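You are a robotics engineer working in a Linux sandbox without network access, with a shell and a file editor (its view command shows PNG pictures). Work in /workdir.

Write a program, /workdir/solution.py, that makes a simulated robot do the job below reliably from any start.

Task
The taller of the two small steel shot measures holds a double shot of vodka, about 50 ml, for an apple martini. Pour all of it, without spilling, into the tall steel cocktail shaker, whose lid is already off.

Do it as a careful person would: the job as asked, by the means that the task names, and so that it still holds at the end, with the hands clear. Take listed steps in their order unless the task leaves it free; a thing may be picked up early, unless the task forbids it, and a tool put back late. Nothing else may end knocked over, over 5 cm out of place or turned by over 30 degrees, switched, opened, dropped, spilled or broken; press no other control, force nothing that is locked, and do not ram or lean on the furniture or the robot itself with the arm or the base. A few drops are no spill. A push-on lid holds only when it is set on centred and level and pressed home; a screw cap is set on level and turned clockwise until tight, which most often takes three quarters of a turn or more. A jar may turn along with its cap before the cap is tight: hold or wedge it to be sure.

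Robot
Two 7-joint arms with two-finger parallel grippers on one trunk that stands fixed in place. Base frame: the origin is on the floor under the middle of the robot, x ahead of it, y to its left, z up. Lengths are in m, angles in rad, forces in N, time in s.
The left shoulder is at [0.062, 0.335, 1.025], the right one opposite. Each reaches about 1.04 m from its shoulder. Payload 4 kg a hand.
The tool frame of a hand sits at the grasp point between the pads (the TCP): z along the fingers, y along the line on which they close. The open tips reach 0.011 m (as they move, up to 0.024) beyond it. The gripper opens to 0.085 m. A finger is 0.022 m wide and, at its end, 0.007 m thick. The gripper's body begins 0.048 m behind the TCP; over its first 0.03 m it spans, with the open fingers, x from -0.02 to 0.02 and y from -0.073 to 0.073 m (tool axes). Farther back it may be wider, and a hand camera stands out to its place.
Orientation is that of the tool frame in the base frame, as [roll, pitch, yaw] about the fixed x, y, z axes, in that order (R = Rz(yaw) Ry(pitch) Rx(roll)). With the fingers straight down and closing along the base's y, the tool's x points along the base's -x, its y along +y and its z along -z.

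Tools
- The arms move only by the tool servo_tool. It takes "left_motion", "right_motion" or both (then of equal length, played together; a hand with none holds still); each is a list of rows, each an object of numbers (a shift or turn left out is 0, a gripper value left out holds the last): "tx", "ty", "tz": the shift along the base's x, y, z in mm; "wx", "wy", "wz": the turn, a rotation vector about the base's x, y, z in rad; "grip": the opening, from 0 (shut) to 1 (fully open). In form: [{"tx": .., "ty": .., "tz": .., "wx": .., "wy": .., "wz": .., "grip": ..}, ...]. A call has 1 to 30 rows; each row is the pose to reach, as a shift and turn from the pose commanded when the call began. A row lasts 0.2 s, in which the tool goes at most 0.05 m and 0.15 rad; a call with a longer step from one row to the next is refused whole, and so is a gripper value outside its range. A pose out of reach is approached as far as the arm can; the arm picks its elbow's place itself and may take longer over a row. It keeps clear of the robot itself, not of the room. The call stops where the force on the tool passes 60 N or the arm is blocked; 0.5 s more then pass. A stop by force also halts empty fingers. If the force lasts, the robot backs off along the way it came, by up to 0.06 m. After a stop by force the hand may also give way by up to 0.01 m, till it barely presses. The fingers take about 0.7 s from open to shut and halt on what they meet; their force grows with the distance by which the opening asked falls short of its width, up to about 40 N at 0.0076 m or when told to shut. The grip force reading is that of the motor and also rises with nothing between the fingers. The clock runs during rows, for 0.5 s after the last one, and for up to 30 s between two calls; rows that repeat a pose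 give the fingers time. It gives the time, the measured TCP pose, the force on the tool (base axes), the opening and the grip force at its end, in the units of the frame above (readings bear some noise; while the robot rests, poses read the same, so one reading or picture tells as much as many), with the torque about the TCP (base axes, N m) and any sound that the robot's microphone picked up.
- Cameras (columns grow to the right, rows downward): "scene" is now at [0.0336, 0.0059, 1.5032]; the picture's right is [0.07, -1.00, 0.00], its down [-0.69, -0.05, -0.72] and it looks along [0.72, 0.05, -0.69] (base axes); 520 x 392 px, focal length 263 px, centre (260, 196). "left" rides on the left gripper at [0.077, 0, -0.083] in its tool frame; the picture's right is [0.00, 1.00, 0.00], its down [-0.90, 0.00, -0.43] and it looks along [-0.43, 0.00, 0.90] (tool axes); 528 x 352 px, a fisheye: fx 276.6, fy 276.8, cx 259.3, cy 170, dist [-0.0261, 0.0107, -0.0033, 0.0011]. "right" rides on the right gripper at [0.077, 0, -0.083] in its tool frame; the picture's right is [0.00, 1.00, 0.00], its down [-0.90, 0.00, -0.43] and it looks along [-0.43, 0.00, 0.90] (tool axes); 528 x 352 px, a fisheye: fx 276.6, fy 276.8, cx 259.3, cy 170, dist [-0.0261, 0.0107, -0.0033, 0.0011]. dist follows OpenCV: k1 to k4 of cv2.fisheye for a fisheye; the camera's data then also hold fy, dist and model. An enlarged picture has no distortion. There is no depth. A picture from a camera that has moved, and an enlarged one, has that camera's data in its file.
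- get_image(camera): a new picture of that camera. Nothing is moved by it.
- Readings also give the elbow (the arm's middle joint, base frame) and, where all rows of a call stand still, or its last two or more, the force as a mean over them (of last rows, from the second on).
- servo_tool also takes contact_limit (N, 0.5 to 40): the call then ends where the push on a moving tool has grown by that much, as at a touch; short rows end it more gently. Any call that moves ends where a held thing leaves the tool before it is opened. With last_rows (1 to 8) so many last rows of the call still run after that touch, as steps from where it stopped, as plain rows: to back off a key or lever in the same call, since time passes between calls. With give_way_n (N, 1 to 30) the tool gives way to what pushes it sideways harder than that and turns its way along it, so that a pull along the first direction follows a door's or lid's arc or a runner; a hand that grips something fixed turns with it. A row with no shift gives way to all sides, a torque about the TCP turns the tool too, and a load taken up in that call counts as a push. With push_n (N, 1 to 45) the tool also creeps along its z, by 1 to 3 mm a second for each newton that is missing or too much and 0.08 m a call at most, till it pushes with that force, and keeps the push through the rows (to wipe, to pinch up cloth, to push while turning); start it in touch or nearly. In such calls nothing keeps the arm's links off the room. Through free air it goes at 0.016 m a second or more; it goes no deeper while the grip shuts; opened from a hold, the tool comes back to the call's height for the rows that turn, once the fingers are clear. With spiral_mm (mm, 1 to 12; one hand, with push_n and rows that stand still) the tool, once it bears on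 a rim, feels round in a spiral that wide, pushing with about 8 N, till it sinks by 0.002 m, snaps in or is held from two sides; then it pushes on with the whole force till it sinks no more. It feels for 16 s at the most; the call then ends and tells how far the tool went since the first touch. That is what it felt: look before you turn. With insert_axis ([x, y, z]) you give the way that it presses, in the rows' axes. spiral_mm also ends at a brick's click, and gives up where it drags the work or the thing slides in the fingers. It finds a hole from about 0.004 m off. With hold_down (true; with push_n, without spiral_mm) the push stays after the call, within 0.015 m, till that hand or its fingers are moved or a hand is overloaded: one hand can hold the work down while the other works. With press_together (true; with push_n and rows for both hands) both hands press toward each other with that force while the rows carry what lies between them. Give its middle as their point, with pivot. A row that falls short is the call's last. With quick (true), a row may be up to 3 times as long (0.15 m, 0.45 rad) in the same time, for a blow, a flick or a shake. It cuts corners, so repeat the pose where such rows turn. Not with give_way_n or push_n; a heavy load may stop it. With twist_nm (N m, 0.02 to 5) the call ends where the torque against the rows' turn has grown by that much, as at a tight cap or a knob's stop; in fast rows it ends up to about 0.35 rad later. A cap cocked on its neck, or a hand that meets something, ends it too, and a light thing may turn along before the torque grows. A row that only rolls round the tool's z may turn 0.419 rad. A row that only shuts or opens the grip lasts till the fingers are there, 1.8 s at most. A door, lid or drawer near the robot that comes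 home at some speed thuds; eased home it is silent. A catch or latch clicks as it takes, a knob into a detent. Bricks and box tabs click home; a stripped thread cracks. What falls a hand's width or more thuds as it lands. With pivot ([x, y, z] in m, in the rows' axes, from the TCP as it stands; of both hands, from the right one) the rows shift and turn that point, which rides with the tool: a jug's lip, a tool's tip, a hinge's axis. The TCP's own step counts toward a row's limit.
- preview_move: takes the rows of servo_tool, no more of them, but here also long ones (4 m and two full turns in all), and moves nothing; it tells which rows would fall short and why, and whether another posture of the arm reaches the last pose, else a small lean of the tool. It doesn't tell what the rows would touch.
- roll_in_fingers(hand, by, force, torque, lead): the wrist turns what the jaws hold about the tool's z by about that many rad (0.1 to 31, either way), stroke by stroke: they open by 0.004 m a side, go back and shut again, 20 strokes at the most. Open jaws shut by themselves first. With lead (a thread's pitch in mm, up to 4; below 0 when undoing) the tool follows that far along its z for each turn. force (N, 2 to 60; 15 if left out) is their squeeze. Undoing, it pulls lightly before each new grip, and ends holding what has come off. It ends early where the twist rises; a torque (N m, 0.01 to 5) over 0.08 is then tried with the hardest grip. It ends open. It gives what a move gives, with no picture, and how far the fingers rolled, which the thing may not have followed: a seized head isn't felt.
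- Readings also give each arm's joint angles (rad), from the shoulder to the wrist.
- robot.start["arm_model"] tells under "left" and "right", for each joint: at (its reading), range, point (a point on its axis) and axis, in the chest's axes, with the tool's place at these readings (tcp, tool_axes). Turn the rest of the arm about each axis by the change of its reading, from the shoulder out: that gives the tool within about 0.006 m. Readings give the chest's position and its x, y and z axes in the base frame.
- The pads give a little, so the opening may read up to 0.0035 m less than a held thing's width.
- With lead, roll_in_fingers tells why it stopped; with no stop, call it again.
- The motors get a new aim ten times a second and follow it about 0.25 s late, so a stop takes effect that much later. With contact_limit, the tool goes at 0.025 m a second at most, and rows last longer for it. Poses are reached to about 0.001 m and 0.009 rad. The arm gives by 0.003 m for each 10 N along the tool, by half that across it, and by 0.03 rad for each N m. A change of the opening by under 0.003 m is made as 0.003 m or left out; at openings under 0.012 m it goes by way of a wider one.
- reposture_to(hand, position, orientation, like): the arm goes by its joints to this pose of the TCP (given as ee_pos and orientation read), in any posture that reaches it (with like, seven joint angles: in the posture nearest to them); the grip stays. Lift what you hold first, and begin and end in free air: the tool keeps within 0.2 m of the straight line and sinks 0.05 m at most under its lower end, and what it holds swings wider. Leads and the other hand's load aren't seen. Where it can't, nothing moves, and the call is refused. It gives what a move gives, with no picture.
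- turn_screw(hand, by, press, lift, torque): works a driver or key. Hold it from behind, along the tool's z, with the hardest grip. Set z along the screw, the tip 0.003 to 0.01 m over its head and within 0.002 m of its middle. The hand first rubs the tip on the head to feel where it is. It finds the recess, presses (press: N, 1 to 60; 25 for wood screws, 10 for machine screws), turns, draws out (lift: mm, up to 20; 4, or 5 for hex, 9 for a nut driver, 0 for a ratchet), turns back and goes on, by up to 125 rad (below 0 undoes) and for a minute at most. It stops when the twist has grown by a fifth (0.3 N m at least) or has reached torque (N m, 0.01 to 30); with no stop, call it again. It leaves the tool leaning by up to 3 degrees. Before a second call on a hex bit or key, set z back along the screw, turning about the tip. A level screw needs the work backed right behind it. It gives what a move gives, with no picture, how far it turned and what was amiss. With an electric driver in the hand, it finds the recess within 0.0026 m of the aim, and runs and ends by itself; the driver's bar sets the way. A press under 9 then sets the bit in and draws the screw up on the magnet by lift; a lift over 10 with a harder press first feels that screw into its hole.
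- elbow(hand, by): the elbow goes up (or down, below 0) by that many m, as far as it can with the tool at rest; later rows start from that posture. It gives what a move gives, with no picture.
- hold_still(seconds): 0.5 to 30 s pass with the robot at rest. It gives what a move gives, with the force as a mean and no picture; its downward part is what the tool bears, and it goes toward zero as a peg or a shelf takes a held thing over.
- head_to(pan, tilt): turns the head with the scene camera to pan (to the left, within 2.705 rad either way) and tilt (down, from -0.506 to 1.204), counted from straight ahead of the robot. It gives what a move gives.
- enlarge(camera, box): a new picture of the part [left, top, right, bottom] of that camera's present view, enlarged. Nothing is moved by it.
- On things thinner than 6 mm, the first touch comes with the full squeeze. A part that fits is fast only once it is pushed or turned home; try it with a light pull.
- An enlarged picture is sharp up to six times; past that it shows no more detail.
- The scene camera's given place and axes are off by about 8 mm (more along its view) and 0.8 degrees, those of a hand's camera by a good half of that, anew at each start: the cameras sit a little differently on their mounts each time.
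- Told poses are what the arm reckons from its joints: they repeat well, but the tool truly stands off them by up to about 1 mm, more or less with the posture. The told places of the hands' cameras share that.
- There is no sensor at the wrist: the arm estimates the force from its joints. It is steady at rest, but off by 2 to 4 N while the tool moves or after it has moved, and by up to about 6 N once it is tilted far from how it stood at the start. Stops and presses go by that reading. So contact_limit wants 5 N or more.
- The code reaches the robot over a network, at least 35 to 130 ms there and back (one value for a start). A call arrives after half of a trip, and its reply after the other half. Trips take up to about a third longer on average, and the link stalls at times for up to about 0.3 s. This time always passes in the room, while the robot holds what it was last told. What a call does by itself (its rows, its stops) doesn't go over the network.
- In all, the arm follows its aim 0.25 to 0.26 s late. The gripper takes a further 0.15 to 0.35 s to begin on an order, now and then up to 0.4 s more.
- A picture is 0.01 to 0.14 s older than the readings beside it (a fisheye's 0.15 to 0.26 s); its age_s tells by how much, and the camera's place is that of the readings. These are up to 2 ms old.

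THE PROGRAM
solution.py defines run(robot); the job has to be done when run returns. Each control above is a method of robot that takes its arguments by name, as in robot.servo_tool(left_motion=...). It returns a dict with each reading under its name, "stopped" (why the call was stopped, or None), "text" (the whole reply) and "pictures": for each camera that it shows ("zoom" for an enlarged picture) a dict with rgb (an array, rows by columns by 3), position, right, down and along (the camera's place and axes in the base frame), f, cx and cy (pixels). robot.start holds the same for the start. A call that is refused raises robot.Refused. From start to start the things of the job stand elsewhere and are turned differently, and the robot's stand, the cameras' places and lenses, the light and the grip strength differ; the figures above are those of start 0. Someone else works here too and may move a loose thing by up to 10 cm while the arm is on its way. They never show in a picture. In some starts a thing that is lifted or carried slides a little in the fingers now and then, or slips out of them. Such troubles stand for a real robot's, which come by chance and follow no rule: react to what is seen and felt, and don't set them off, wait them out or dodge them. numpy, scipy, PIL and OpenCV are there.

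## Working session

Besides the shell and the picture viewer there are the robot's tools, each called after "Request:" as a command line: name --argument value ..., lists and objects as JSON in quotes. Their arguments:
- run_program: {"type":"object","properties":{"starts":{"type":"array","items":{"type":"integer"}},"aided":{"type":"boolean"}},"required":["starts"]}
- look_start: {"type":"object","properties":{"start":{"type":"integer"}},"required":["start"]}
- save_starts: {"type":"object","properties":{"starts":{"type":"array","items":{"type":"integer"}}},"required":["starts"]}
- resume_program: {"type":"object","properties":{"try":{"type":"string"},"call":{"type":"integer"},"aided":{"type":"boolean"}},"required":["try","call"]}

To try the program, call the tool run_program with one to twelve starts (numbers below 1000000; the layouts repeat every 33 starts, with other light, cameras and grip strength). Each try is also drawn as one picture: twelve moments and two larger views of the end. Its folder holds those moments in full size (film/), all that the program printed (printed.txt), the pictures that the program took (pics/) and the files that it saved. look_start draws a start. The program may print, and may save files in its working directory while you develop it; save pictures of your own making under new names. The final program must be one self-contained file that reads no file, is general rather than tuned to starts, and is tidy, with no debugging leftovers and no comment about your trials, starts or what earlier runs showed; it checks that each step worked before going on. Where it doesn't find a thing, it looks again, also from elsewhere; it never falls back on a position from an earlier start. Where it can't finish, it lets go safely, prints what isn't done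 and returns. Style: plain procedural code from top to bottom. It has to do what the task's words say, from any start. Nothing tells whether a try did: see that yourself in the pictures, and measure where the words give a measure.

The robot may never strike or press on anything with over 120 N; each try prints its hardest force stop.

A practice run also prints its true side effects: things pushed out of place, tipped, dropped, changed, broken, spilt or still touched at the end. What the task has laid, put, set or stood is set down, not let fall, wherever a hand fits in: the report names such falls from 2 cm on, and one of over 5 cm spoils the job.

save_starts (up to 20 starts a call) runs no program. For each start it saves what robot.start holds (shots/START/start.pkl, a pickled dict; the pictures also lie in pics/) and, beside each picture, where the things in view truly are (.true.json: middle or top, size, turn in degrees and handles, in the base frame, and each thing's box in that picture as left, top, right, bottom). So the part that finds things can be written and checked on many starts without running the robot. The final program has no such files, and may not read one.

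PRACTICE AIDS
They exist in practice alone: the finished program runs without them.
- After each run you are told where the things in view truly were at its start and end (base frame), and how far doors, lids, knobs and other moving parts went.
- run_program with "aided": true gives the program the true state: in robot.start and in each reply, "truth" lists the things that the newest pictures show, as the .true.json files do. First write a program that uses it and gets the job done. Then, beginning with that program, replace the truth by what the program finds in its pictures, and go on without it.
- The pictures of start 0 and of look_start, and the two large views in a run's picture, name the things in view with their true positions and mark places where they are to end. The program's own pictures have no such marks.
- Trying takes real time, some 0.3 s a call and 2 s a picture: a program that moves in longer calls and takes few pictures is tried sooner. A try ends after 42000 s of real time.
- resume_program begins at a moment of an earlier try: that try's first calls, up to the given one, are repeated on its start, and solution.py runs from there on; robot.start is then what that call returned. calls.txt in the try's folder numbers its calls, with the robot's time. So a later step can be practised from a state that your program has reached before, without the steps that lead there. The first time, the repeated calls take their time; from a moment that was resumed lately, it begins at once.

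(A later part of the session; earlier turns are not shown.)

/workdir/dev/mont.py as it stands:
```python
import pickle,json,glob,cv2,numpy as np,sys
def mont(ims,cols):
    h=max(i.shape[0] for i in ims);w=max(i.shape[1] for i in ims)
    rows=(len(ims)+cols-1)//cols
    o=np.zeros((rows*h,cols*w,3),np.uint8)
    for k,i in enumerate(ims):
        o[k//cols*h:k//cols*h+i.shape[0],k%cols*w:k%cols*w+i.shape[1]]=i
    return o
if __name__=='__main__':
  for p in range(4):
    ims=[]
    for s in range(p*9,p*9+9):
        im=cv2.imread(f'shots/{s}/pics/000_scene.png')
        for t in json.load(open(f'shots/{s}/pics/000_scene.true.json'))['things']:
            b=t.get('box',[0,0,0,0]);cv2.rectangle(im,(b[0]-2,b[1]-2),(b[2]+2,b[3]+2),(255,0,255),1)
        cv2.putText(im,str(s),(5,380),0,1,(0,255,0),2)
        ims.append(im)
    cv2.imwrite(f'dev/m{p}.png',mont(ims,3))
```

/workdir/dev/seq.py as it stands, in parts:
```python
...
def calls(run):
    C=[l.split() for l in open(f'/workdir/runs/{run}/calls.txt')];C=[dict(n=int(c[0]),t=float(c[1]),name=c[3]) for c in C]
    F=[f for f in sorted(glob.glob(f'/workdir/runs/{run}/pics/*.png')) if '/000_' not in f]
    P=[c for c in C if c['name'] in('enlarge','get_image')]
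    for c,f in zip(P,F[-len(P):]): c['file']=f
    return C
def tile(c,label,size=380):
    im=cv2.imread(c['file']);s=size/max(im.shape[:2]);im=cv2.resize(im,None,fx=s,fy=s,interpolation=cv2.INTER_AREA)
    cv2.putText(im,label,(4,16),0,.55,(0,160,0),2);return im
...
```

```bash
cd /workdir && bash dev/build.sh final && python3 dev/check.py; awk 'length>120' solution.py; wc -l solution.py; md5sum solution.py; cp -r src dev/src_v4; cp solution.py dev/solution_v4.py; grep -n "open(\|pickle\|truth\|INSPECT" solution.py; cat src/d_see.py
```

```text
unused ['run']
1127 solution.py
8ceed7cc425eabfdbddcc6fc3c8d2a02  solution.py
# ---------------------------------------------------------------- reading pictures

def camera_axes(picture):
    return np.array([picture["right"], picture["down"], picture["along"]])


def project(picture, points):
    x, y, z = np.moveaxis((points - picture["position"]) @ camera_axes(picture).T, -1, 0)
    if picture.get("model") == "fisheye":
        radius = np.maximum(np.hypot(x, y), 1e-9)
        angle = np.arctan2(radius, z)
        scale = angle * np.polyval([*picture["dist"][::-1], 1], angle ** 2) / radius
    else:
        scale = 1 / np.maximum(z, 1e-3)
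    return np.stack([picture["cx"] + picture["f"] * scale * x,
                     picture["cy"] + picture.get("fy", picture["f"]) * scale * y], -1) - 0.5


def in_frame(picture, pixels, border=3):
    return np.all((pixels >= border) & (pixels < np.array(picture["rgb"].shape[1::-1]) - border), -1)


def brightness(picture, blur=0.8):
    """Logarithmic grey values, so that contrasts don't depend on the light."""
    grey = picture["rgb"].astype(np.float32).mean(2)
    return cv2.GaussianBlur(np.log(grey + 0.15 * float(np.percentile(grey, 90)) + 1), (0, 0), blur)


def sample(image, pixels):
    return ndimage.map_coordinates(image, [pixels[..., 1], pixels[..., 0]], order=1, mode="nearest")


def spokes(axis, offset, angles):
    """Unit vectors square to an axis, at angles round it from the side on which an offset lies."""
    aside = unit(np.cross(axis, offset))[..., None, :]
    return np.cos(angles)[..., None] * np.cross(aside, axis) + np.sin(angles)[..., None] * aside


def outline(vessel, foot, axis, eye, every=1):
    """Points, tangents and part names of a vessel's outline as an eye sees it; foot may hold many feet."""
    parts = np.repeat(["mouth", "foot", "wall"], [60, 16, 36])[::every]
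    rise = np.r_[np.ones(60), np.zeros(16), np.tile(np.linspace(0.05, 0.95, 18), 2)][::every, None]
    sweep = np.r_[np.linspace(-0.98, 0.98, 60), np.linspace(-0.9, 0.9, 16), np.repeat([1, -1], 18)][::every]
    taper = (vessel["mouth"] - vessel["foot"]) / vessel["height"]
    over, out = ((eye - foot) @ axis)[..., None], np.linalg.norm(np.cross(axis, eye - foot), axis=-1, keepdims=True)
    graze = np.arccos(np.clip((vessel["foot"] + taper * over) / out, -1, 1))
    outward = spokes(axis, eye - foot, sweep * np.where((parts == "mouth") & (over > vessel["height"]), np.pi, graze))
    radius = vessel["foot"] + rise * vessel["height"] * taper + 4 * rise * (1 - rise) * vessel["belly"]
    tangents = np.where(parts[:, None] == "wall", axis + taper * outward, np.cross(axis, outward))
    return foot[..., None, :] + rise * vessel["height"] * axis + radius * outward, tangents, parts


def ring_outline(rings, axis, offset):
    """Points (from the foot) and tangents of rings on the measure, as seen from an offset."""
    outward = [spokes(axis, offset, np.linspace(-half, half, count)) for _, _, half, count in rings]
    points = [ring[0] * axis + ring[1] * out for ring, out in zip(rings, outward)]
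    return np.vstack(points), np.cross(axis, np.vstack(outward))


def finger_outline(opening):
    """Points, tangents and part names (tool frame) of the open pads' edges that the hand's camera sees."""
    corners = np.array(list(itertools.product((-0.5, 0.5), (0, 1), (-1, 0)))) * PAD + [0, opening / 2, PAD_TIP]
    edges = corners[np.array([(7, 5), (5, 1), (1, 0), (0, 4), (4, 6), (6, 7), (5, 4)])]
    points, tangents = [], []
    for side, (first, second) in itertools.product((1, -1), edges):
        points += list(np.linspace(first, second, 16)[3:-3] * [1, side, 1])
        tangents += [unit(second - first)] * 10
    return np.array(points), np.array(tangents), np.array(["pad"] * len(points))


def behind_balls(eye, points, balls):
    """Which points are hidden from the eye by any of the balls (base frame)."""
    rays, offsets = unit(points - eye), balls[:, :3] - eye
    depth = rays @ offsets.T
    crossed = (offsets ** 2).sum(1) - depth ** 2 < balls[:, 3] ** 2
    return np.any(crossed & (depth > 0.04) & (depth < np.linalg.norm(points - eye, axis=-1, keepdims=True)), -1)


def drawn(picture, points, tangents):
    """An outline's pixels, with the directions along it and across it."""
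    pixels = project(picture, points)
    along = unit(project(picture, points + 1e-4 * tangents) - pixels)
    return pixels, along, along[..., ::-1] * [1, -1]


def edge_agreement(picture, points, tangents, blur):
    """For each point of many outlines, how well (-1 to 1) the picture's edges run along it, to within a blur (px)."""
    down, right = np.gradient(brightness(picture))
    doubled = ndimage.gaussian_filter(((right + 1j * down) / (np.hypot(right, down) + 0.008)) ** 2, blur)
    pixels, _, across = drawn(picture, points, tangents)
    return in_frame(picture, pixels) * np.real(sample(doubled, pixels) * (across[..., 0] - 1j * across[..., 1]) ** 2)


def fit_edges(picture, model, spread, searches, cover=None):
    """Fit model(values) -> outline to a picture's edges, from values of zero with the given spread.

    searches holds the half-widths (m) in which edges are sought, round by round; cover holds balls that
    may hide some of the outline. Gives the values and, for each point, its part, whether it is in view
    and whether it lies on an edge.
    """
    image = brightness(picture)
    slopes = np.gradient(image)[::-1]
    values, spread = np.zeros(len(spread)), np.array(spread)
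    for search in searches:
        points, tangents, parts = model(values)
        pixels, along, across = drawn(picture, points, tangents)
        seen = in_frame(picture, pixels)
        if cover is not None:
            seen &= ~behind_balls(picture["position"], points, cover)
        per_metre = picture["f"] / np.linalg.norm(points.mean(0) - picture["position"])
        width = max(search * per_metre, 2.0)
        offsets = np.arange(-width - 1, width + 1.1, 0.25)
        strip = (pixels[:, None, None] + offsets[:, None, None] * across[:, None, None]
                 + np.linspace(-2, 2, 5)[:, None] * along[:, None, None])
        slope = np.stack([sample(s, strip).mean(2) for s in slopes], -1)
        strength = np.abs((slope * across[:, None]).sum(2)) - 1.5 * np.abs((slope * along[:, None]).sum(2))
        peaks = np.zeros_like(strength)
        peaks[:, 1:-1] = (strength[:, 1:-1] > strength[:, :-2]) & (strength[:, 1:-1] >= strength[:, 2:])
        peaks *= np.maximum(strength, 0)
        best = np.argmax(peaks / (peaks + 0.03) * np.exp(-0.5 * (offsets / width) ** 2), 1)
        miss, found = offsets[best], peaks[np.arange(len(best)), best]
        moves = np.stack([((project(picture, model(values + step)[0]) - pixels) * across).sum(1) / 1e-5
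                          for step in 1e-5 * np.eye(len(values))], 1)
        change = np.zeros(len(values))
        for scale in np.geomspace(width, max(0.15 * width, 0.7), 6):
            weight = seen * found / (found + 0.02) / (1 + ((miss - moves @ change) / scale) ** 2) ** 2 / 10
            change = np.linalg.solve(moves.T @ (weight[:, None] * moves) + np.diag(spread ** -2),
                                     moves.T @ (weight * miss) - values / spread ** 2)
        values = values + change
    on_edge = (found > 0.007) & (np.abs(miss - moves @ change) < max(0.0008 * per_metre, 1.2))
    return values, parts, seen, on_edge


def fit_quality(vessel, rims, pixels, parts, seen, on_edge):
    """Share of a vessel's visible outline that lies on edges, but no more than that of each of the given rims."""
    steps = np.linalg.norm(np.diff(pixels, axis=0), axis=1)
    lengths = np.minimum(np.r_[steps, np.inf], np.r_[np.inf, steps])
    weights = seen * lengths / lengths.sum()
    if min(seen[parts == rim].mean() for rim in rims) < 0.3 or weights.sum() < vessel["shown"]:
        return 0.0
    worst_rim = min(on_edge[seen & (parts == rim)].mean() for rim in rims)
    return min(weights @ on_edge / (weights.sum() + 0.05), worst_rim + 0.1)


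def best_peaks(score, size, least, count):
    """Rows and columns of the highest local maxima of a map."""
    peaks = (score == ndimage.maximum_filter(score, size)) & (score > least)
    return [tuple(peak) for peak in np.argwhere(peaks)[np.argsort(-score[peaks])[:count]]]


def standing_places(picture, vessel, middle, span, cover, count):
    """Places of likely upright vessels near a point: the picture is redrawn from above and searched for dark mouths."""
    step = vessel["mouth"] / 10
    feet = square_round(np.r_[middle[:2], WORKTOP], span + 12 * step, step)
    pixels = project(picture, feet + vessel["height"] * UP)
    blur = max(0.4 * step * picture["f"] / np.linalg.norm(middle - picture["position"]), 0.5)
    slopes = np.gradient(cv2.GaussianBlur(sample(brightness(picture, blur), pixels), (0, 0), 1.0))[::-1]
    hidden = behind_balls(picture["position"], feet[::4, ::4] + vessel["height"] * UP, cover)
    hidden = hidden.repeat(4, 0).repeat(4, 1)[:len(feet), :len(feet)]
    weight = (in_frame(picture, pixels) & ~hidden) / (np.hypot(*slopes) + 0.03)
    offsets = square_round(np.zeros(3), 12.5, 1)[..., :2] + 0.5
    ring = np.exp(-0.5 * (np.linalg.norm(offsets, axis=2) - 9.8) ** 2 / 0.6 ** 2)
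    score = sum(cv2.filter2D(slopes[k] * weight, -1, unit(offsets)[..., k] * ring / ring.sum()) for k in (0, 1))
    return [(feet[peak], UP) for peak in best_peaks(score, 11, 0.12, count)]


def lying_places(picture, middle, span, cover, count):
    """Places near a point where the measure is likely to lie on its side."""
    eye, step, half = picture["position"], 0.002 + span / 120, MEASURE["height"] / 2
    middles = square_round(np.r_[middle[:2], WORKTOP + MEASURE["foot"]], span, step)
    blur = 0.5 * step * picture["f"] / np.linalg.norm(middle - eye)
    axes = np.array([toward(bearing(eye - middle) + aside) for aside in np.radians(np.arange(-90, 91, 10))])
    outlines = (outline(MEASURE, middles - half * axis, axis, eye, 4) for axis in axes)
    scores = np.array([edge_agreement(picture, points, tangents, blur).mean(-1) for points, tangents, _ in outlines])
    scores *= ~behind_balls(eye, middles, cover)
    axes = axes[scores.argmax(0)]
    return [(middles[peak] - half * axes[peak], axes[peak]) for peak in best_peaks(scores.max(0), 7, 0.1, count)]


def mouth_ahead(picture, place):
    """A lying measure's place the right way round: both ends are hollow, but the grooves are nearer the foot."""
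    places, scores = [place, (place[0] + MEASURE["height"] * place[1], -place[1])], []
    for foot, axis in places:
        points, tangents = ring_outline(GROOVE_RINGS, axis, picture["position"] - foot)
        blur = 0.0015 * picture["f"] / np.linalg.norm(foot - picture["position"])
        scores.append(edge_agreement(picture, foot + points, tangents, blur).mean())
    return places[np.argmax(scores)]


def fit_vessel(picture, vessel, place, cover):
    """The quality (0 to 1) and the place of a vessel's outline when fitted to the picture from a rough place."""
    def model(values):
        axis = unit(place[1] + np.r_[values[3:5], 0])
        shape = dict(vessel, foot=vessel["foot"] * (1 + values[5]))
        return outline(shape, middle + values[:3] - half * axis, axis, picture["position"])

    half = vessel["height"] / 2
    middle = place[0] + half * place[1]
    distance = np.linalg.norm(middle - picture["position"])
    lean = 0.003 + 0.022 * distance if upright(place) else 0.2
    spread = [0.04, 0.04, 0.004 + 0.02 * distance, lean, lean, 0.025]
    values, *fit = fit_edges(picture, model, spread, vessel["mouth"] * np.array([0.2, 0.15, 0.1, 0.06, 0.04]), cover)
    # Seen from the side, many things have a vessel's walls, so both of its ends have to show.
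    rims = ["mouth"] if unit(picture["position"] - middle) @ place[1] > 0.25 else ["mouth", "foot"]
    quality = fit_quality(vessel, rims, project(picture, model(values)[0]), *fit) * (abs(values[2]) < 3 * spread[2])
    axis = UP if upright(place) else unit(place[1] + np.r_[values[3:5], 0])
    fitted = middle + np.r_[values[:2], 0] - half * axis, axis
    return quality, fitted if upright(place) else mouth_ahead(picture, fitted)


def vessels_in(picture, vessel, guess, span, cover, count):
    """Vessels of this kind within a span of a guessed place, as (quality, place), the best first."""
    middle = guess[0] + vessel["height"] / 2 * guess[1]
    places = [guess] + standing_places(picture, vessel, middle, span, cover, count)
    if vessel.get("may_lie"):
        places += lying_places(picture, middle, span, cover, count)
    return sorted((fit_vessel(picture, vessel, place, cover) for place in places), key=lambda item: -item[0])


def camera_offset(picture, pose, opening):
    """How far a hand's camera sits off its told position (tool frame), by its open fingers; None if unclear."""
    points, tangents, parts = finger_outline(opening)
    points, tangents = pose[0] + points @ pose[1].T, tangents @ pose[1].T
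    grid = np.array(list(itertools.product(np.arange(-0.018, 0.0181, 0.001), repeat=3)))
    rough = grid[np.argmax(edge_agreement(picture, points[::3] - grid[:, None], tangents[::3], 1.5).mean(1))]
    fine, _, _, on_edge = fit_edges(picture, lambda v: (points - rough - v, tangents, parts),
                                    [0.003] * 3, [0.001, 0.0006, 0.0004])
    return (rough + fine) @ pose[1] if on_edge.mean() > 0.6 else None


def held_in(picture, pose, held):
    """The measure's place (tool frame) after it may have slid or swung in the pads; None if its mouth doesn't show."""
    foot, axis = held
    points, tangents = ring_outline(RIM_RINGS + GROOVE_RINGS + FOOT_RINGS, axis, -UP)
    top, points = foot + MEASURE["height"] * axis, points - MEASURE["height"] * axis
    if unit((picture["position"] - pose[0]) @ pose[1] - top) @ axis < 0.3:
        return None
    rim = np.abs(points @ axis) < 0.001
    best = np.r_[-0.02 * axis, 0]
    for blur, steps, counts in ((5, [0.0015, 0, 0.0015, 0.1], [20, 0, 13, 3]),
                                (2, [0.001, 0.001, 0.001, 0.02], [3, 1, 3, 8]),
                                (1.2, [0.0004, 0.0003, 0.0004, 0.008], [3, 2, 3, 2])):
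        grid = best + steps * np.array(list(itertools.product(*[range(-count, count + 1) for count in counts])))
        swings = turn(grid[:, 3:] * [0, 1, 0])
        rotations = (pose[1] @ swings).transpose(0, 2, 1)
        tops = pose[0] + (top + grid[:, :3]) @ pose[1].T
        agreement = edge_agreement(picture, tops[:, None] + points @ rotations, tangents @ rotations, blur)
        # Seen almost along the axis, the rings on the wall merge with the rim and tell nothing.
        off_axis = np.linalg.norm(np.cross(picture["position"] - tops, axis @ rotations), axis=1, keepdims=True)
        agreement[:, ~rim] *= np.clip((off_axis - MEASURE["mouth"] - 0.003) / 0.008, 0, 1)
        pick = np.argmax(agreement.mean(1) - 0.15 * np.abs(grid[:, 3]) - np.linalg.norm(grid[:, :3], axis=1))
        best = grid[pick]
    if agreement[pick, rim].mean() < 0.3:
        return None
    return top + best[:3] - MEASURE["height"] * swings[pick] @ axis, swings[pick] @ axis
```

Request:
run_program --starts '[300,301,302,303,304,305,306,307,308,309,310,311]'

```text
start 300: the program ran to its end; ended at 100 s after 67 calls; force stops 0; side effects: none; picture: runs/028_start300/film.png
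truly, at the start (base frame, m): double shot measure middle [0.569, 0.077, 0.958], turned 24.0 degrees; cocktail shaker middle [0.813, 0.034, 0.988], turned 19.0 degrees
truly, at the end (base frame, m): double shot measure middle [0.57, 0.078, 0.958], turned 28.0 degrees; cocktail shaker middle [0.813, 0.034, 0.988], turned 19.0 degrees; measuring teaspoon middle [0.646, 0.343, 0.923], turned -36.0 degrees; measuring tablespoon middle [0.711, 0.395, 0.925], turned -41.0 degrees; bar spoon middle [0.849, 0.198, 0.932], turned -50.0 degrees; measuring jug middle [0.564, 0.525, 0.974], turned -33.0 degrees
Poured: the vodka is in the shaker.

start 301: the program ran to its end; ended at 144 s after 102 calls; force stops 0; side effects: none; picture: runs/028_start301/film.png
truly, at the start (base frame, m): double shot measure middle [0.601, 0.069, 0.958], turned 134.0 degrees; cocktail shaker middle [0.895, -0.122, 0.988], turned -110.0 degrees
truly, at the end (base frame, m): double shot measure middle [0.603, 0.069, 0.958], turned -149.0 degrees; cocktail shaker middle [0.895, -0.122, 0.988], turned -110.0 degrees; measuring teaspoon middle [0.682, 0.307, 0.923], turned -36.0 degrees; bar spoon middle [0.884, 0.162, 0.932], turned -50.0 degrees; lemon half middle [0.324, 0.716, 0.932], turned 95.0 degrees; side plate middle [0.357, 0.725, 0.93], turned -45.0 degrees; lemon half middle [0.366, 0.758, 0.932], turned 25.0 degrees; measuring tablespoon middle [0.747, 0.36, 0.925], turned -41.0 degrees; lemon half middle [0.381, 0.7, 0.932], turned -45.0 degrees
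Poured: the vodka is in the shaker.

start 302: the program ran to its end; ended at 123 s after 73 calls; force stops 0; side effects: none; picture: runs/028_start302/film.png
truly, at the start (base frame, m): double shot measure middle [0.486, -0.202, 0.958], turned -147.0 degrees; cocktail shaker middle [0.539, -0.639, 0.988], turned 68.0 degrees; lemon half middle [0.735, 0.327, 0.932], turned 50.0 degrees; side plate middle [0.765, 0.31, 0.93], turned -90.0 degrees; lemon half middle [0.765, 0.276, 0.932], turned -90.0 degrees
truly, at the end (base frame, m): double shot measure middle [0.486, -0.2, 0.958], turned -126.0 degrees; cocktail shaker middle [0.539, -0.639, 0.988], turned 68.0 degrees; measuring teaspoon middle [0.699, -0.215, 0.923], turned -81.0 degrees; measuring tablespoon middle [0.782, -0.224, 0.925], turned -86.0 degrees; bar spoon middle [0.74, -0.461, 0.932], turned -95.0 degrees; measuring jug middle [0.77, -0.027, 0.974], turned -78.0 degrees
Poured: the vodka is in the shaker.

start 303: the program ran to its end; ended at 110 s after 69 calls; force stops 0; side effects: none; picture: runs/028_start303/film.png
truly, at the start (base frame, m): double shot measure middle [0.689, -0.125, 0.958], turned 115.0 degrees; cocktail shaker middle [0.706, 0.086, 0.988], turned 35.0 degrees
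truly, at the end (base frame, m): double shot measure middle [0.689, -0.126, 0.958], turned 146.0 degrees; cocktail shaker middle [0.706, 0.086, 0.988], turned 35.0 degrees; lemon half middle [0.324, 0.716, 0.932], turned 95.0 degrees; side plate middle [0.357, 0.725, 0.93], turned -45.0 degrees; lemon half middle [0.366, 0.758, 0.932], turned 25.0 degrees; lemon half middle [0.381, 0.7, 0.932], turned -45.0 degrees
Poured: the vodka is in the shaker.

start 304: the program ran to its end; ended at 128 s after 77 calls; force stops 0; side effects: none; picture: runs/028_start304/film.png
truly, at the start (base frame, m): double shot measure middle [0.416, -0.271, 0.958], turned 43.0 degrees; cocktail shaker middle [0.374, -0.846, 0.988], turned 41.0 degrees; lemon half middle [0.685, 0.227, 0.932], turned 50.0 degrees; side plate middle [0.715, 0.21, 0.93], turned -90.0 degrees; lemon half middle [0.715, 0.176, 0.932], turned -90.0 degrees; lemon half middle [0.745, 0.227, 0.932], turned -20.0 degrees
truly, at the end (base frame, m): double shot measure middle [0.417, -0.271, 0.958], turned 67.0 degrees; cocktail shaker middle [0.374, -0.846, 0.988], turned 41.0 degrees; measuring teaspoon middle [0.649, -0.315, 0.923], turned -81.0 degrees; measuring tablespoon middle [0.732, -0.324, 0.925], turned -86.0 degrees; measuring jug middle [0.72, -0.127, 0.974], turned -78.0 degrees; bar spoon middle [0.69, -0.561, 0.932], turned -95.0 degrees
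Poured: the vodka is in the shaker.

start 305: the program ran to its end; ended at 102 s after 66 calls; force stops 0; side effects: none; picture: runs/028_start305/film.png
truly, at the start (base frame, m): double shot measure middle [0.863, 0.053, 0.958], turned -119.0 degrees; cocktail shaker middle [0.944, -0.008, 0.988], turned -124.0 degrees
truly, at the end (base frame, m): double shot measure middle [0.864, 0.055, 0.958], turned -121.0 degrees; cocktail shaker middle [0.944, -0.008, 0.988], turned -124.0 degrees; bar spoon middle [0.955, 0.162, 0.932], turned -50.0 degrees; measuring teaspoon middle [0.752, 0.307, 0.923], turned -36.0 degrees; measuring tablespoon middle [0.818, 0.36, 0.925], turned -41.0 degrees; shaker lid middle [1.174, 0.17, 0.948], turned -45.0 degrees; lemon half middle [0.394, 0.716, 0.932], turned 95.0 degrees; single shot measure middle [0.891, 0.431, 0.933], turned -55.0 degrees
Poured: the vodka is in the shaker.

start 306: the program ran to its end; ended at 102 s after 64 calls; force stops 0; side effects: none; picture: runs/028_start306/film.png
truly, at the start (base frame, m): double shot measure middle [0.646, 0.169, 0.958], turned -44.0 degrees; cocktail shaker middle [0.733, -0.025, 0.988], turned 150.0 degrees
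truly, at the end (base frame, m): double shot measure middle [0.647, 0.17, 0.958], turned -61.0 degrees; cocktail shaker middle [0.733, -0.025, 0.988], turned 150.0 degrees; measuring teaspoon middle [0.717, 0.343, 0.923], turned -36.0 degrees; measuring tablespoon middle [0.782, 0.395, 0.925], turned -41.0 degrees; measuring jug middle [0.634, 0.525, 0.974], turned -33.0 degrees; bar spoon middle [0.92, 0.198, 0.932], turned -50.0 degrees
Poured: the vodka is in the shaker.

start 307: the program ran to its end; ended at 104 s after 71 calls; force stops 0; side effects: none; picture: runs/028_start307/film.png
truly, at the start (base frame, m): double shot measure middle [0.897, 0.055, 0.958], turned -125.0 degrees; cocktail shaker middle [0.687, -0.018, 0.988], turned 123.0 degrees
truly, at the end (base frame, m): double shot measure middle [0.896, 0.054, 0.958], turned -129.0 degrees; cocktail shaker middle [0.687, -0.018, 0.988], turned 123.0 degrees; bar spoon middle [0.884, 0.233, 0.932], turned -50.0 degrees; shaker lid middle [1.103, 0.24, 0.948], turned -45.0 degrees; ice tongs middle [1.148, -0.075, 0.931], turned -42.0 degrees; cocktail strainer middle [1.154, 0.11, 0.927], turned -37.0 degrees; measuring teaspoon middle [0.682, 0.378, 0.923], turned -36.0 degrees; measuring tablespoon middle [0.747, 0.43, 0.925], turned -41.0 degrees
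Poured: the vodka is in the shaker.

start 308: the program ran to its end; ended at 143 s after 82 calls; force stops 0; side effects: spilled 48 ml or g; something was spilt; picture: runs/028_start308/film.png
truly, at the start (base frame, m): double shot measure middle [0.382, -0.295, 0.958], turned -5.0 degrees; cocktail shaker middle [0.536, -0.528, 0.988], turned -150.0 degrees; lemon half middle [0.685, 0.327, 0.932], turned 50.0 degrees; side plate middle [0.715, 0.31, 0.93], turned -90.0 degrees; lemon half middle [0.715, 0.276, 0.932], turned -90.0 degrees; lemon half middle [0.745, 0.327, 0.932], turned -20.0 degrees
truly, at the end (base frame, m): double shot measure middle [0.382, -0.294, 0.958], turned -101.0 degrees; cocktail shaker middle [0.536, -0.528, 0.988], turned -150.0 degrees; measuring teaspoon middle [0.649, -0.215, 0.923], turned -81.0 degrees; measuring tablespoon middle [0.732, -0.224, 0.925], turned -86.0 degrees; measuring jug middle [0.72, -0.027, 0.974], turned -78.0 degrees
The measure slipped out of the fingers.
Not done: the vodka is spilt.

start 309: the program ran to its end; ended at 101 s after 67 calls; force stops 0; side effects: none; picture: runs/028_start309/film.png
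truly, at the start (base frame, m): double shot measure middle [0.72, -0.023, 0.958], turned -118.0 degrees; cocktail shaker middle [0.931, -0.016, 0.988], turned 173.0 degrees
truly, at the end (base frame, m): double shot measure middle [0.72, -0.023, 0.958], turned -122.0 degrees; cocktail shaker middle [0.931, -0.016, 0.988], turned 173.0 degrees; lemon half middle [0.359, 0.751, 0.932], turned 95.0 degrees; bar spoon middle [0.92, 0.198, 0.932], turned -50.0 degrees; measuring teaspoon middle [0.717, 0.343, 0.923], turned -36.0 degrees; side plate middle [0.392, 0.76, 0.93], turned -45.0 degrees
Poured: the vodka is in the shaker.

start 310: the program ran to its end; ended at 124 s after 76 calls; force stops 0; side effects: none; picture: runs/028_start310/film.png
truly, at the start (base frame, m): double shot measure middle [0.536, -0.153, 0.958], turned 9.0 degrees; cocktail shaker middle [0.539, -0.73, 0.988], turned 124.0 degrees; lemon half middle [0.685, 0.327, 0.932], turned 50.0 degrees; side plate middle [0.715, 0.31, 0.93], turned -90.0 degrees; lemon half middle [0.715, 0.276, 0.932], turned -90.0 degrees; lemon half middle [0.745, 0.327, 0.932], turned -20.0 degrees
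truly, at the end (base frame, m): double shot measure middle [0.536, -0.153, 0.958], turned 37.0 degrees; cocktail shaker middle [0.539, -0.73, 0.988], turned 124.0 degrees; measuring teaspoon middle [0.649, -0.215, 0.923], turned -81.0 degrees; measuring tablespoon middle [0.732, -0.224, 0.925], turned -86.0 degrees; measuring jug middle [0.72, -0.027, 0.974], turned -78.0 degrees; single shot measure middle [0.835, -0.225, 0.933], turned -100.0 degrees; bar spoon middle [0.69, -0.461, 0.932], turned -95.0 degrees
Poured: the vodka is in the shaker.

start 311: the program ran to its end; ended at 119 s after 80 calls; force stops 0; side effects: none; picture: runs/028_start311/film.png
truly, at the start (base frame, m): double shot measure middle [0.555, 0.296, 0.958], turned -108.0 degrees; cocktail shaker middle [0.728, -0.028, 0.988], turned -170.0 degrees
truly, at the end (base frame, m): double shot measure middle [0.555, 0.296, 0.958], turned -107.0 degrees; cocktail shaker middle [0.728, -0.028, 0.988], turned -170.0 degrees; measuring teaspoon middle [0.646, 0.343, 0.923], turned -36.0 degrees; measuring tablespoon middle [0.711, 0.395, 0.925], turned -41.0 degrees; measuring jug middle [0.564, 0.525, 0.974], turned -33.0 degrees; lemon half middle [0.288, 0.751, 0.932], turned 95.0 degrees; bar spoon middle [0.849, 0.198, 0.932], turned -50.0 degrees; single shot measure middle [0.785, 0.467, 0.933], turned -55.0 degrees; side plate middle [0.322, 0.76, 0.93], turned -45.0 degrees; lemon half middle [0.346, 0.736, 0.932], turned -45.0 degrees; lemon half middle [0.331, 0.793, 0.932], turned 25.0 degrees
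Poured: the vodka is in the shaker.
```

View /workdir/runs/028_start308/film.png

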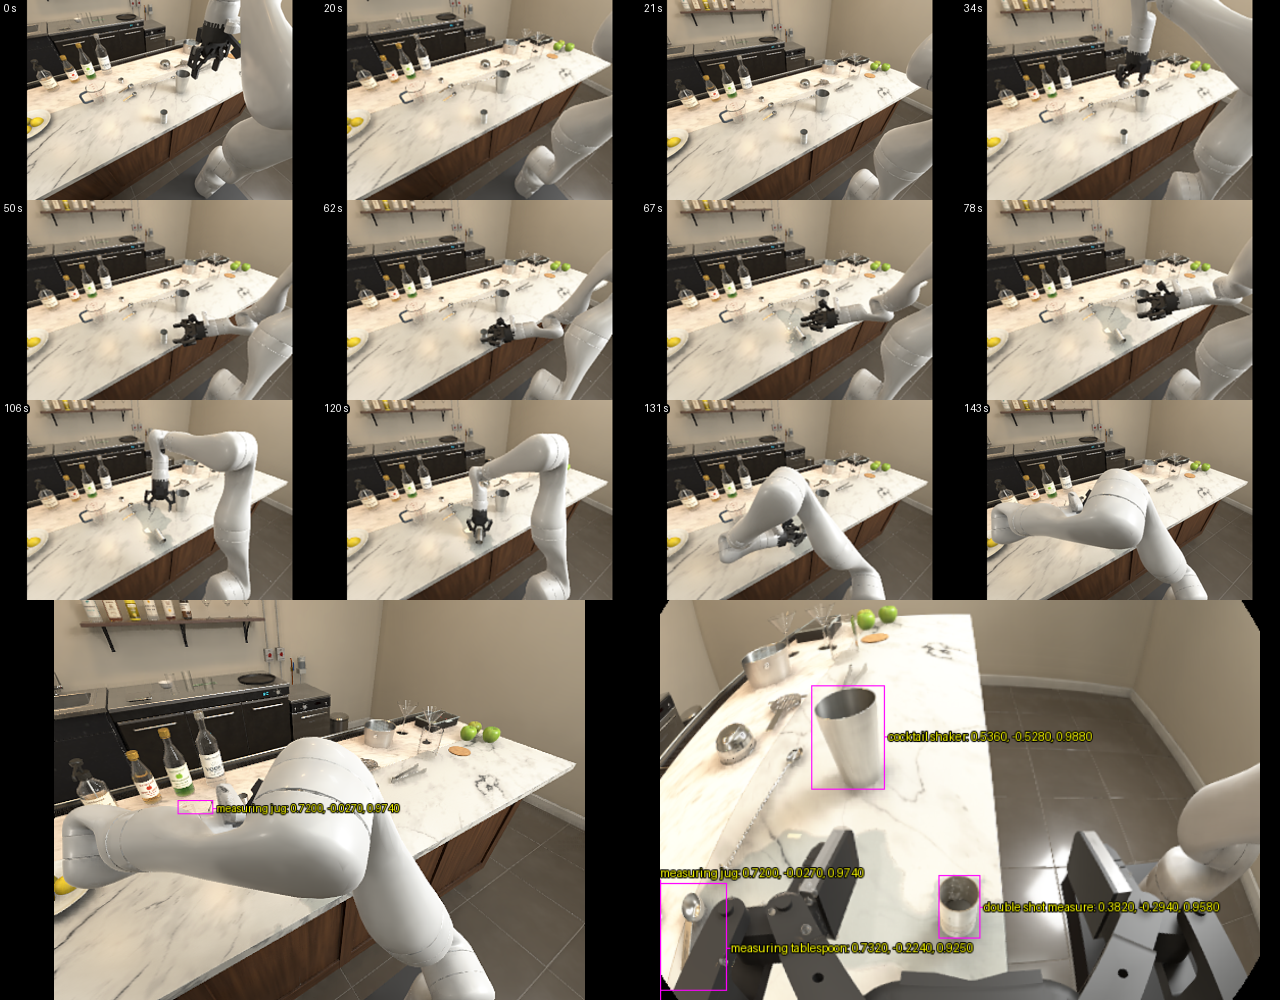

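```bash
cd /workdir && cat runs/028_start308/calls.txt | cut -c1-220 | head -60; ls runs/028_start308/pics | tr '\n' ' '; cat dev/seq.py dev/pm.py
```

```text
1 8.3 s reposture_to
2 11.9 s reposture_to
3 20.0 s reposture_to
4 21.2 s head_to
5 21.3 s get_image
6 22.0 s enlarge
7 22.2 s get_image
8 22.9 s enlarge
9 33.9 s reposture_to
10 44.6 s reposture_to
11 44.7 s preview_move
12 44.8 s get_image
13 45.7 s enlarge
14 45.9 s enlarge
15 47.7 s servo_tool
16 47.8 s enlarge
17 48.0 s get_image
18 48.3 s enlarge
19 50.3 s servo_tool
20 50.3 s enlarge
21 50.6 s get_image
22 51.0 s enlarge
23 52.7 s servo_tool
24 52.8 s enlarge
25 53.8 s servo_tool
26 53.9 s enlarge
27 54.9 s servo_tool
28 54.9 s enlarge
29 57.1 s servo_tool
30 58.4 s servo_tool
31 59.6 s servo_tool
32 60.9 s servo_tool
33 62.2 s servo_tool
34 63.0 s servo_tool
35 64.2 s servo_tool
36 65.6 s servo_tool
37 65.7 s enlarge
38 67.2 s servo_tool
39 68.8 s hold_still
40 70.8 s servo_tool
41 72.4 s servo_tool
42 72.4 s enlarge
43 73.4 s get_image
44 77.2 s enlarge
45 78.0 s enlarge
46 99.5 s reposture_to
47 100.5 s reposture_to
48 103.1 s reposture_to
49 103.2 s preview_move
50 103.3 s enlarge
51 104.5 s get_image
52 104.7 s enlarge
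53 106.4 s servo_tool
54 106.5 s enlarge
55 107.5 s get_image
56 107.8 s enlarge
57 109.5 s servo_tool
58 109.6 s enlarge
59 110.7 s get_image
60 111.1 s enlarge
000_left.json 000_left.png 000_right.json 000_right.png 000_scene.json 000_scene.png 007_scene.json 007_scene.png 008_zoom.json 008_zoom.png 009_scene.json 009_scene.png 010_zoom.json 010_zoom.png 016_right.json 016_right.png 017_zoom.json 017_zoom.png 018_zoom.json 018_zoom.png 020_zoom.json 020_zoom.png 021_right.json 021_right.png 022_zoom.json 022_zoom.png 025_zoom.json 025_zoom.png 026_right.json 026_right.png 027_zoom.json 027_zoom.png 029_zoom.json 029_zoom.png 031_zoom.json 031_zoom.png 033_zoom.json 033_zoom.png 044_zoom.json 044_zoom.png 051_zoom.json 051_zoom.png 052_right.json 052_right.png 053_zoom.json 053_zoom.png 054_zoom.json 054_zoom.png 061_zoom.json 061_zoom.png 062_right.json 062_right.png 063_zoom.json 063_zoom.png 066_zoom.json 066_zoom.png 067_right.json 067_right.png 068_zoom.json 068_zoom.png 070_zoom.json 070_zoom.png 071_right.json 071_right.png 072_zoom.json 072_zoom.png 075_zoom.json 075_zoom.png 085_zoom.json 085_zoom.png 089_zoom.json 089_zoom.png 091_zoom.json 091_zoom.png 098_zoom.json 098_zoom.png import sys,glob,cv2
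sys.path.insert(0,'/workdir/dev')
from mont import mont
def calls(run):
    C=[l.split() for l in open(f'/workdir/runs/{run}/calls.txt')];C=[dict(n=int(c[0]),t=float(c[1]),name=c[3]) for c in C]
    F=[f for f in sorted(glob.glob(f'/workdir/runs/{run}/pics/*.png')) if '/000_' not in f]
    P=[c for c in C if c['name'] in('enlarge','get_image')]
    for c,f in zip(P,F[-len(P):]): c['file']=f
    return C
def tile(c,label,size=380):
    im=cv2.imread(c['file']);s=size/max(im.shape[:2]);im=cv2.resize(im,None,fx=s,fy=s,interpolation=cv2.INTER_AREA)
    cv2.putText(im,label,(4,16),0,.55,(0,160,0),2);return im
if __name__=='__main__':
    ims=[]
    for run in sys.argv[1:]:
        C=calls(run);k=next(i for i in range(len(C)) if all(c['name']=='servo_tool' for c in C[i:i+8]))+7
        print(run,' '.join(f"{c['n']}:{c['name'][:4]}:{c['t']-b['t']:.1f}" for b,c in zip(C[k-1:],C[k:k+22])))
        ims+=[tile(c,f"{run[9:]} #{c['n']}") for c in C[k:] if 'file' in c][:4]
    cv2.imwrite('/workdir/dev/v.png',mont(ims,4))
import sys,cv2,glob
sys.path.insert(0,'/workdir/dev')
from mont import mont
ims=[]
for a in sys.argv[1:]:
    run,ns=a.split(':')
    for n in ns.split(','):
        f=glob.glob(f'/workdir/runs/{run}/pics/{int(n):03d}_*.png')[0]
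        im=cv2.imread(f); s=380/max(im.shape[:2]); im=cv2.resize(im,None,fx=s,fy=s,interpolation=cv2.INTER_AREA)
        cv2.putText(im,f'{run[4:]} {n}',(4,16),0,.55,(0,255,0),2); ims.append(im)
cv2.imwrite('/workdir/dev/v.png',mont(ims,4))
```

```bash
cd /workdir && python3 dev/pm.py 028_start308:33,44,51,52 && cp dev/v.png dev/v308.png
cat > dev/endcheck.py <<'EOF'
import sys,cv2
sys.path.insert(0,'/workdir/dev')
from seq import calls,tile
from mont import mont
ims=[]
for run in sys.argv[1:]:
    C=calls(run)
    k=next(i for i,c in enumerate(C) if c['name']=='hold_still')
    after=[c for c in C[k:] if 'file' in c]
    ims+=[tile(c,f"{run[9:]} #{c['n']}",250) for c in (after[0],after[1],after[-1])]
cv2.imwrite('/workdir/dev/v.png',mont(ims,6))
EOF
python3 dev/endcheck.py $(cd runs; ls -d 028_* | grep -v 308)
```

```text
(no output)
```

View /workdir/dev/v308.png

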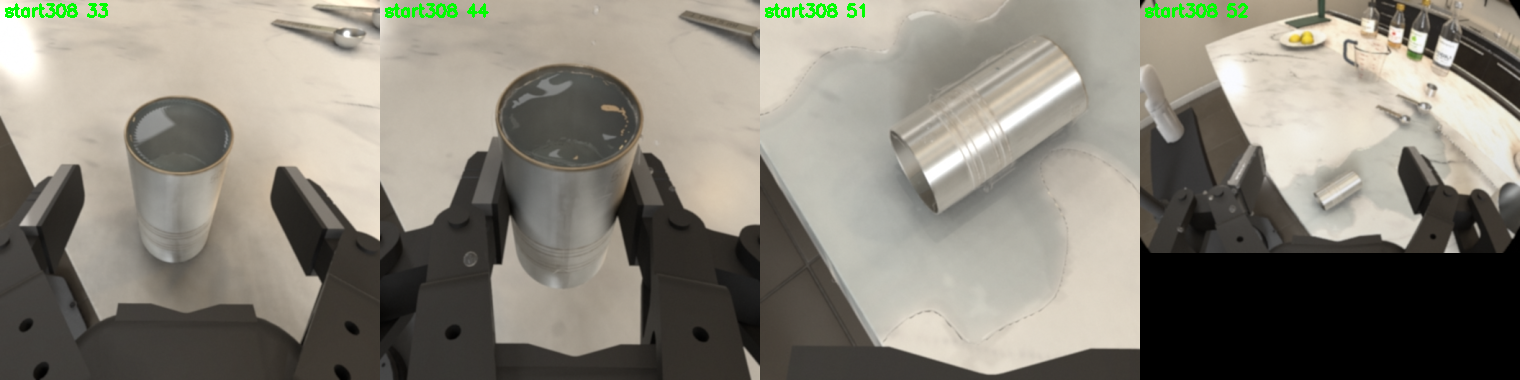

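View /workdir/dev/v.png

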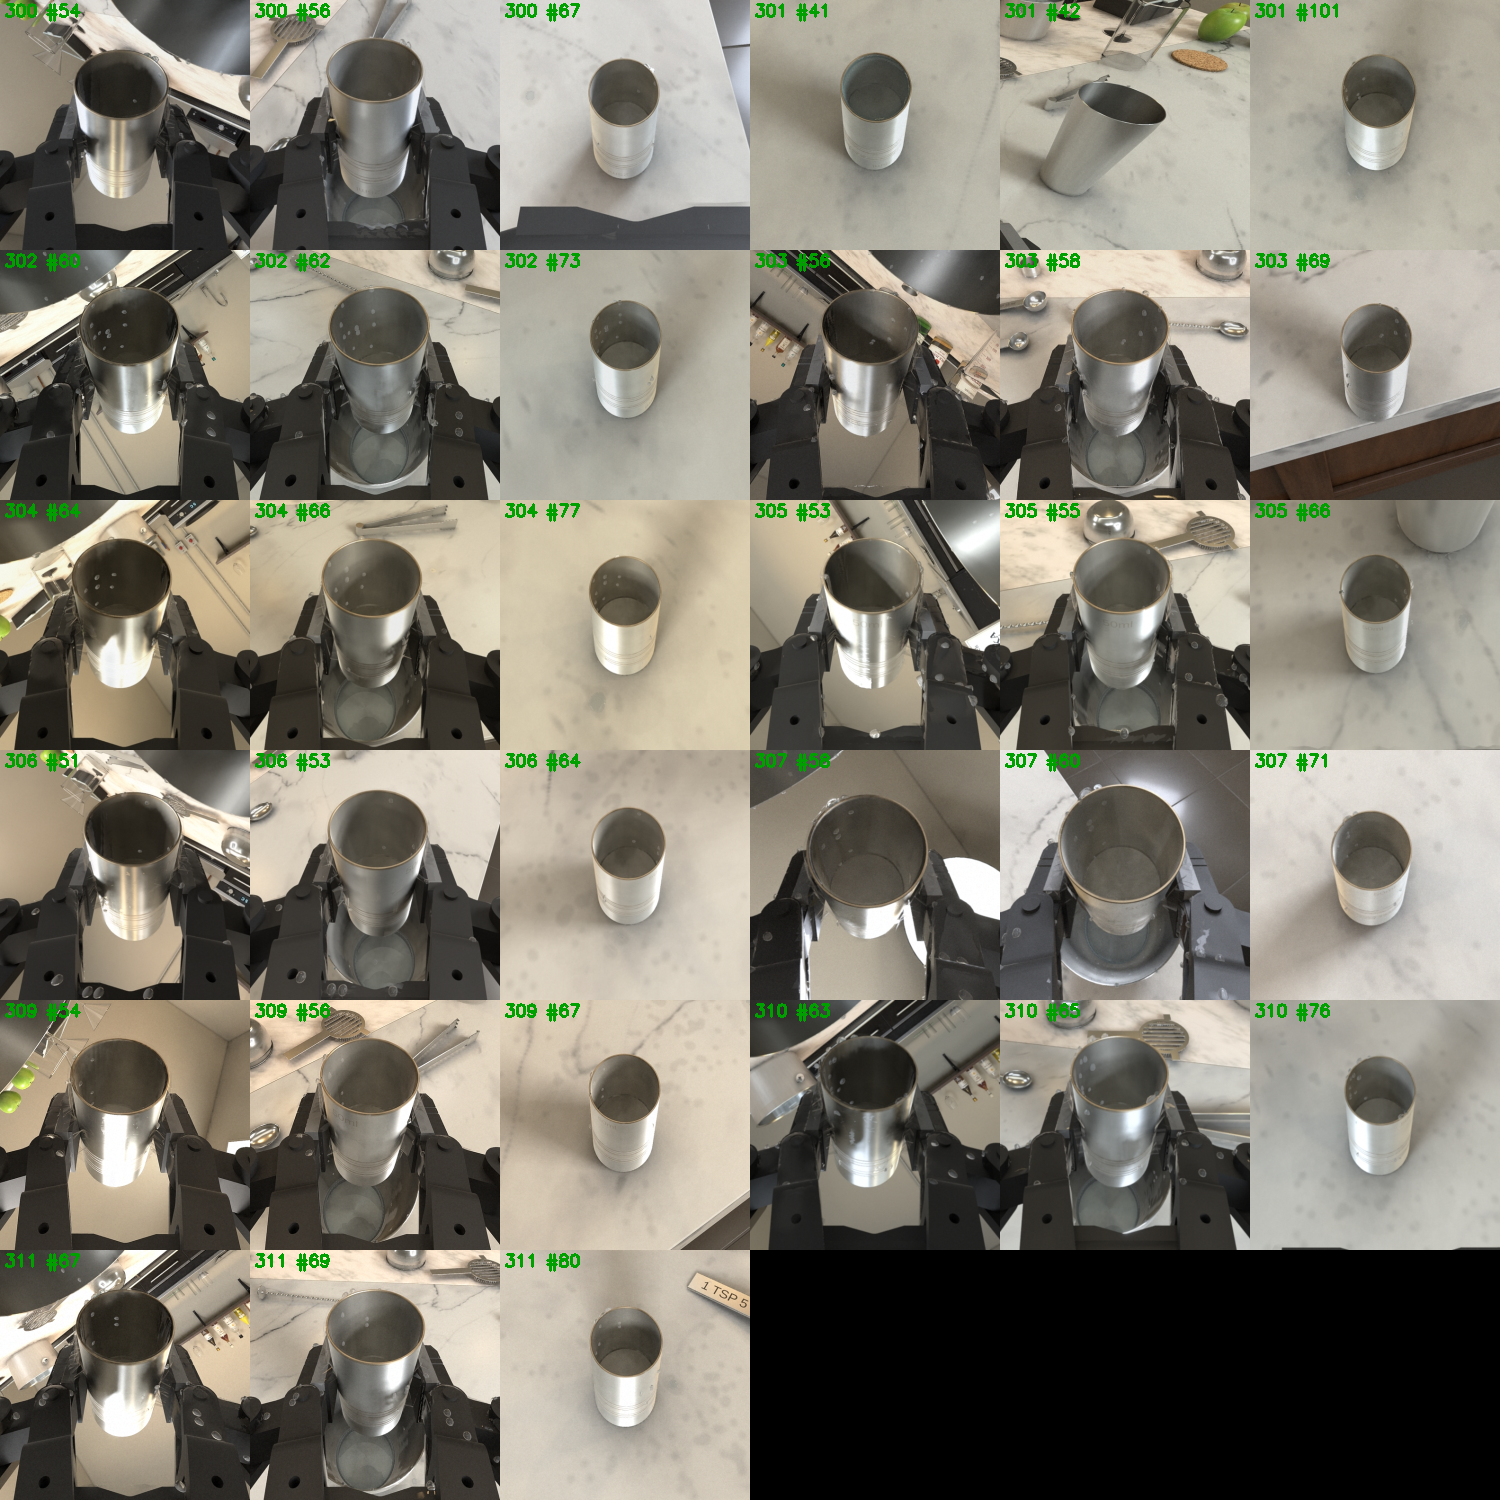

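```bash
cd /workdir && ls runs/028_start300; cat > dev/drops.py <<'EOF'
import sys,cv2
sys.path.insert(0,'/workdir/dev')
from seq import calls,tile
from mont import mont
ims=[]
for run in sys.argv[1:]:
    C=calls(run)
    ks=[i for i,c in enumerate(C) if c['name']=='hold_still' and c['t']-C[i-1]['t']>2.4]
    if not ks: continue
    k=ks[0]
    before=[c for c in C[:k] if 'file' in c and c['name']=='enlarge' and C[c['n']-2]['name']=='servo_tool']
    ims.append(tile(before[-1],f"{run[9:]} #{before[-1]['n']}",370))
cv2.imwrite('/workdir/dev/v.png',mont(ims,4))
EOF
python3 dev/drops.py $(cd runs; ls -d 025_* | head -8; ls -d 028_* | head -8)
```

```text
calls.txt
film
film.png
pics
printed.txt
solution.py
```

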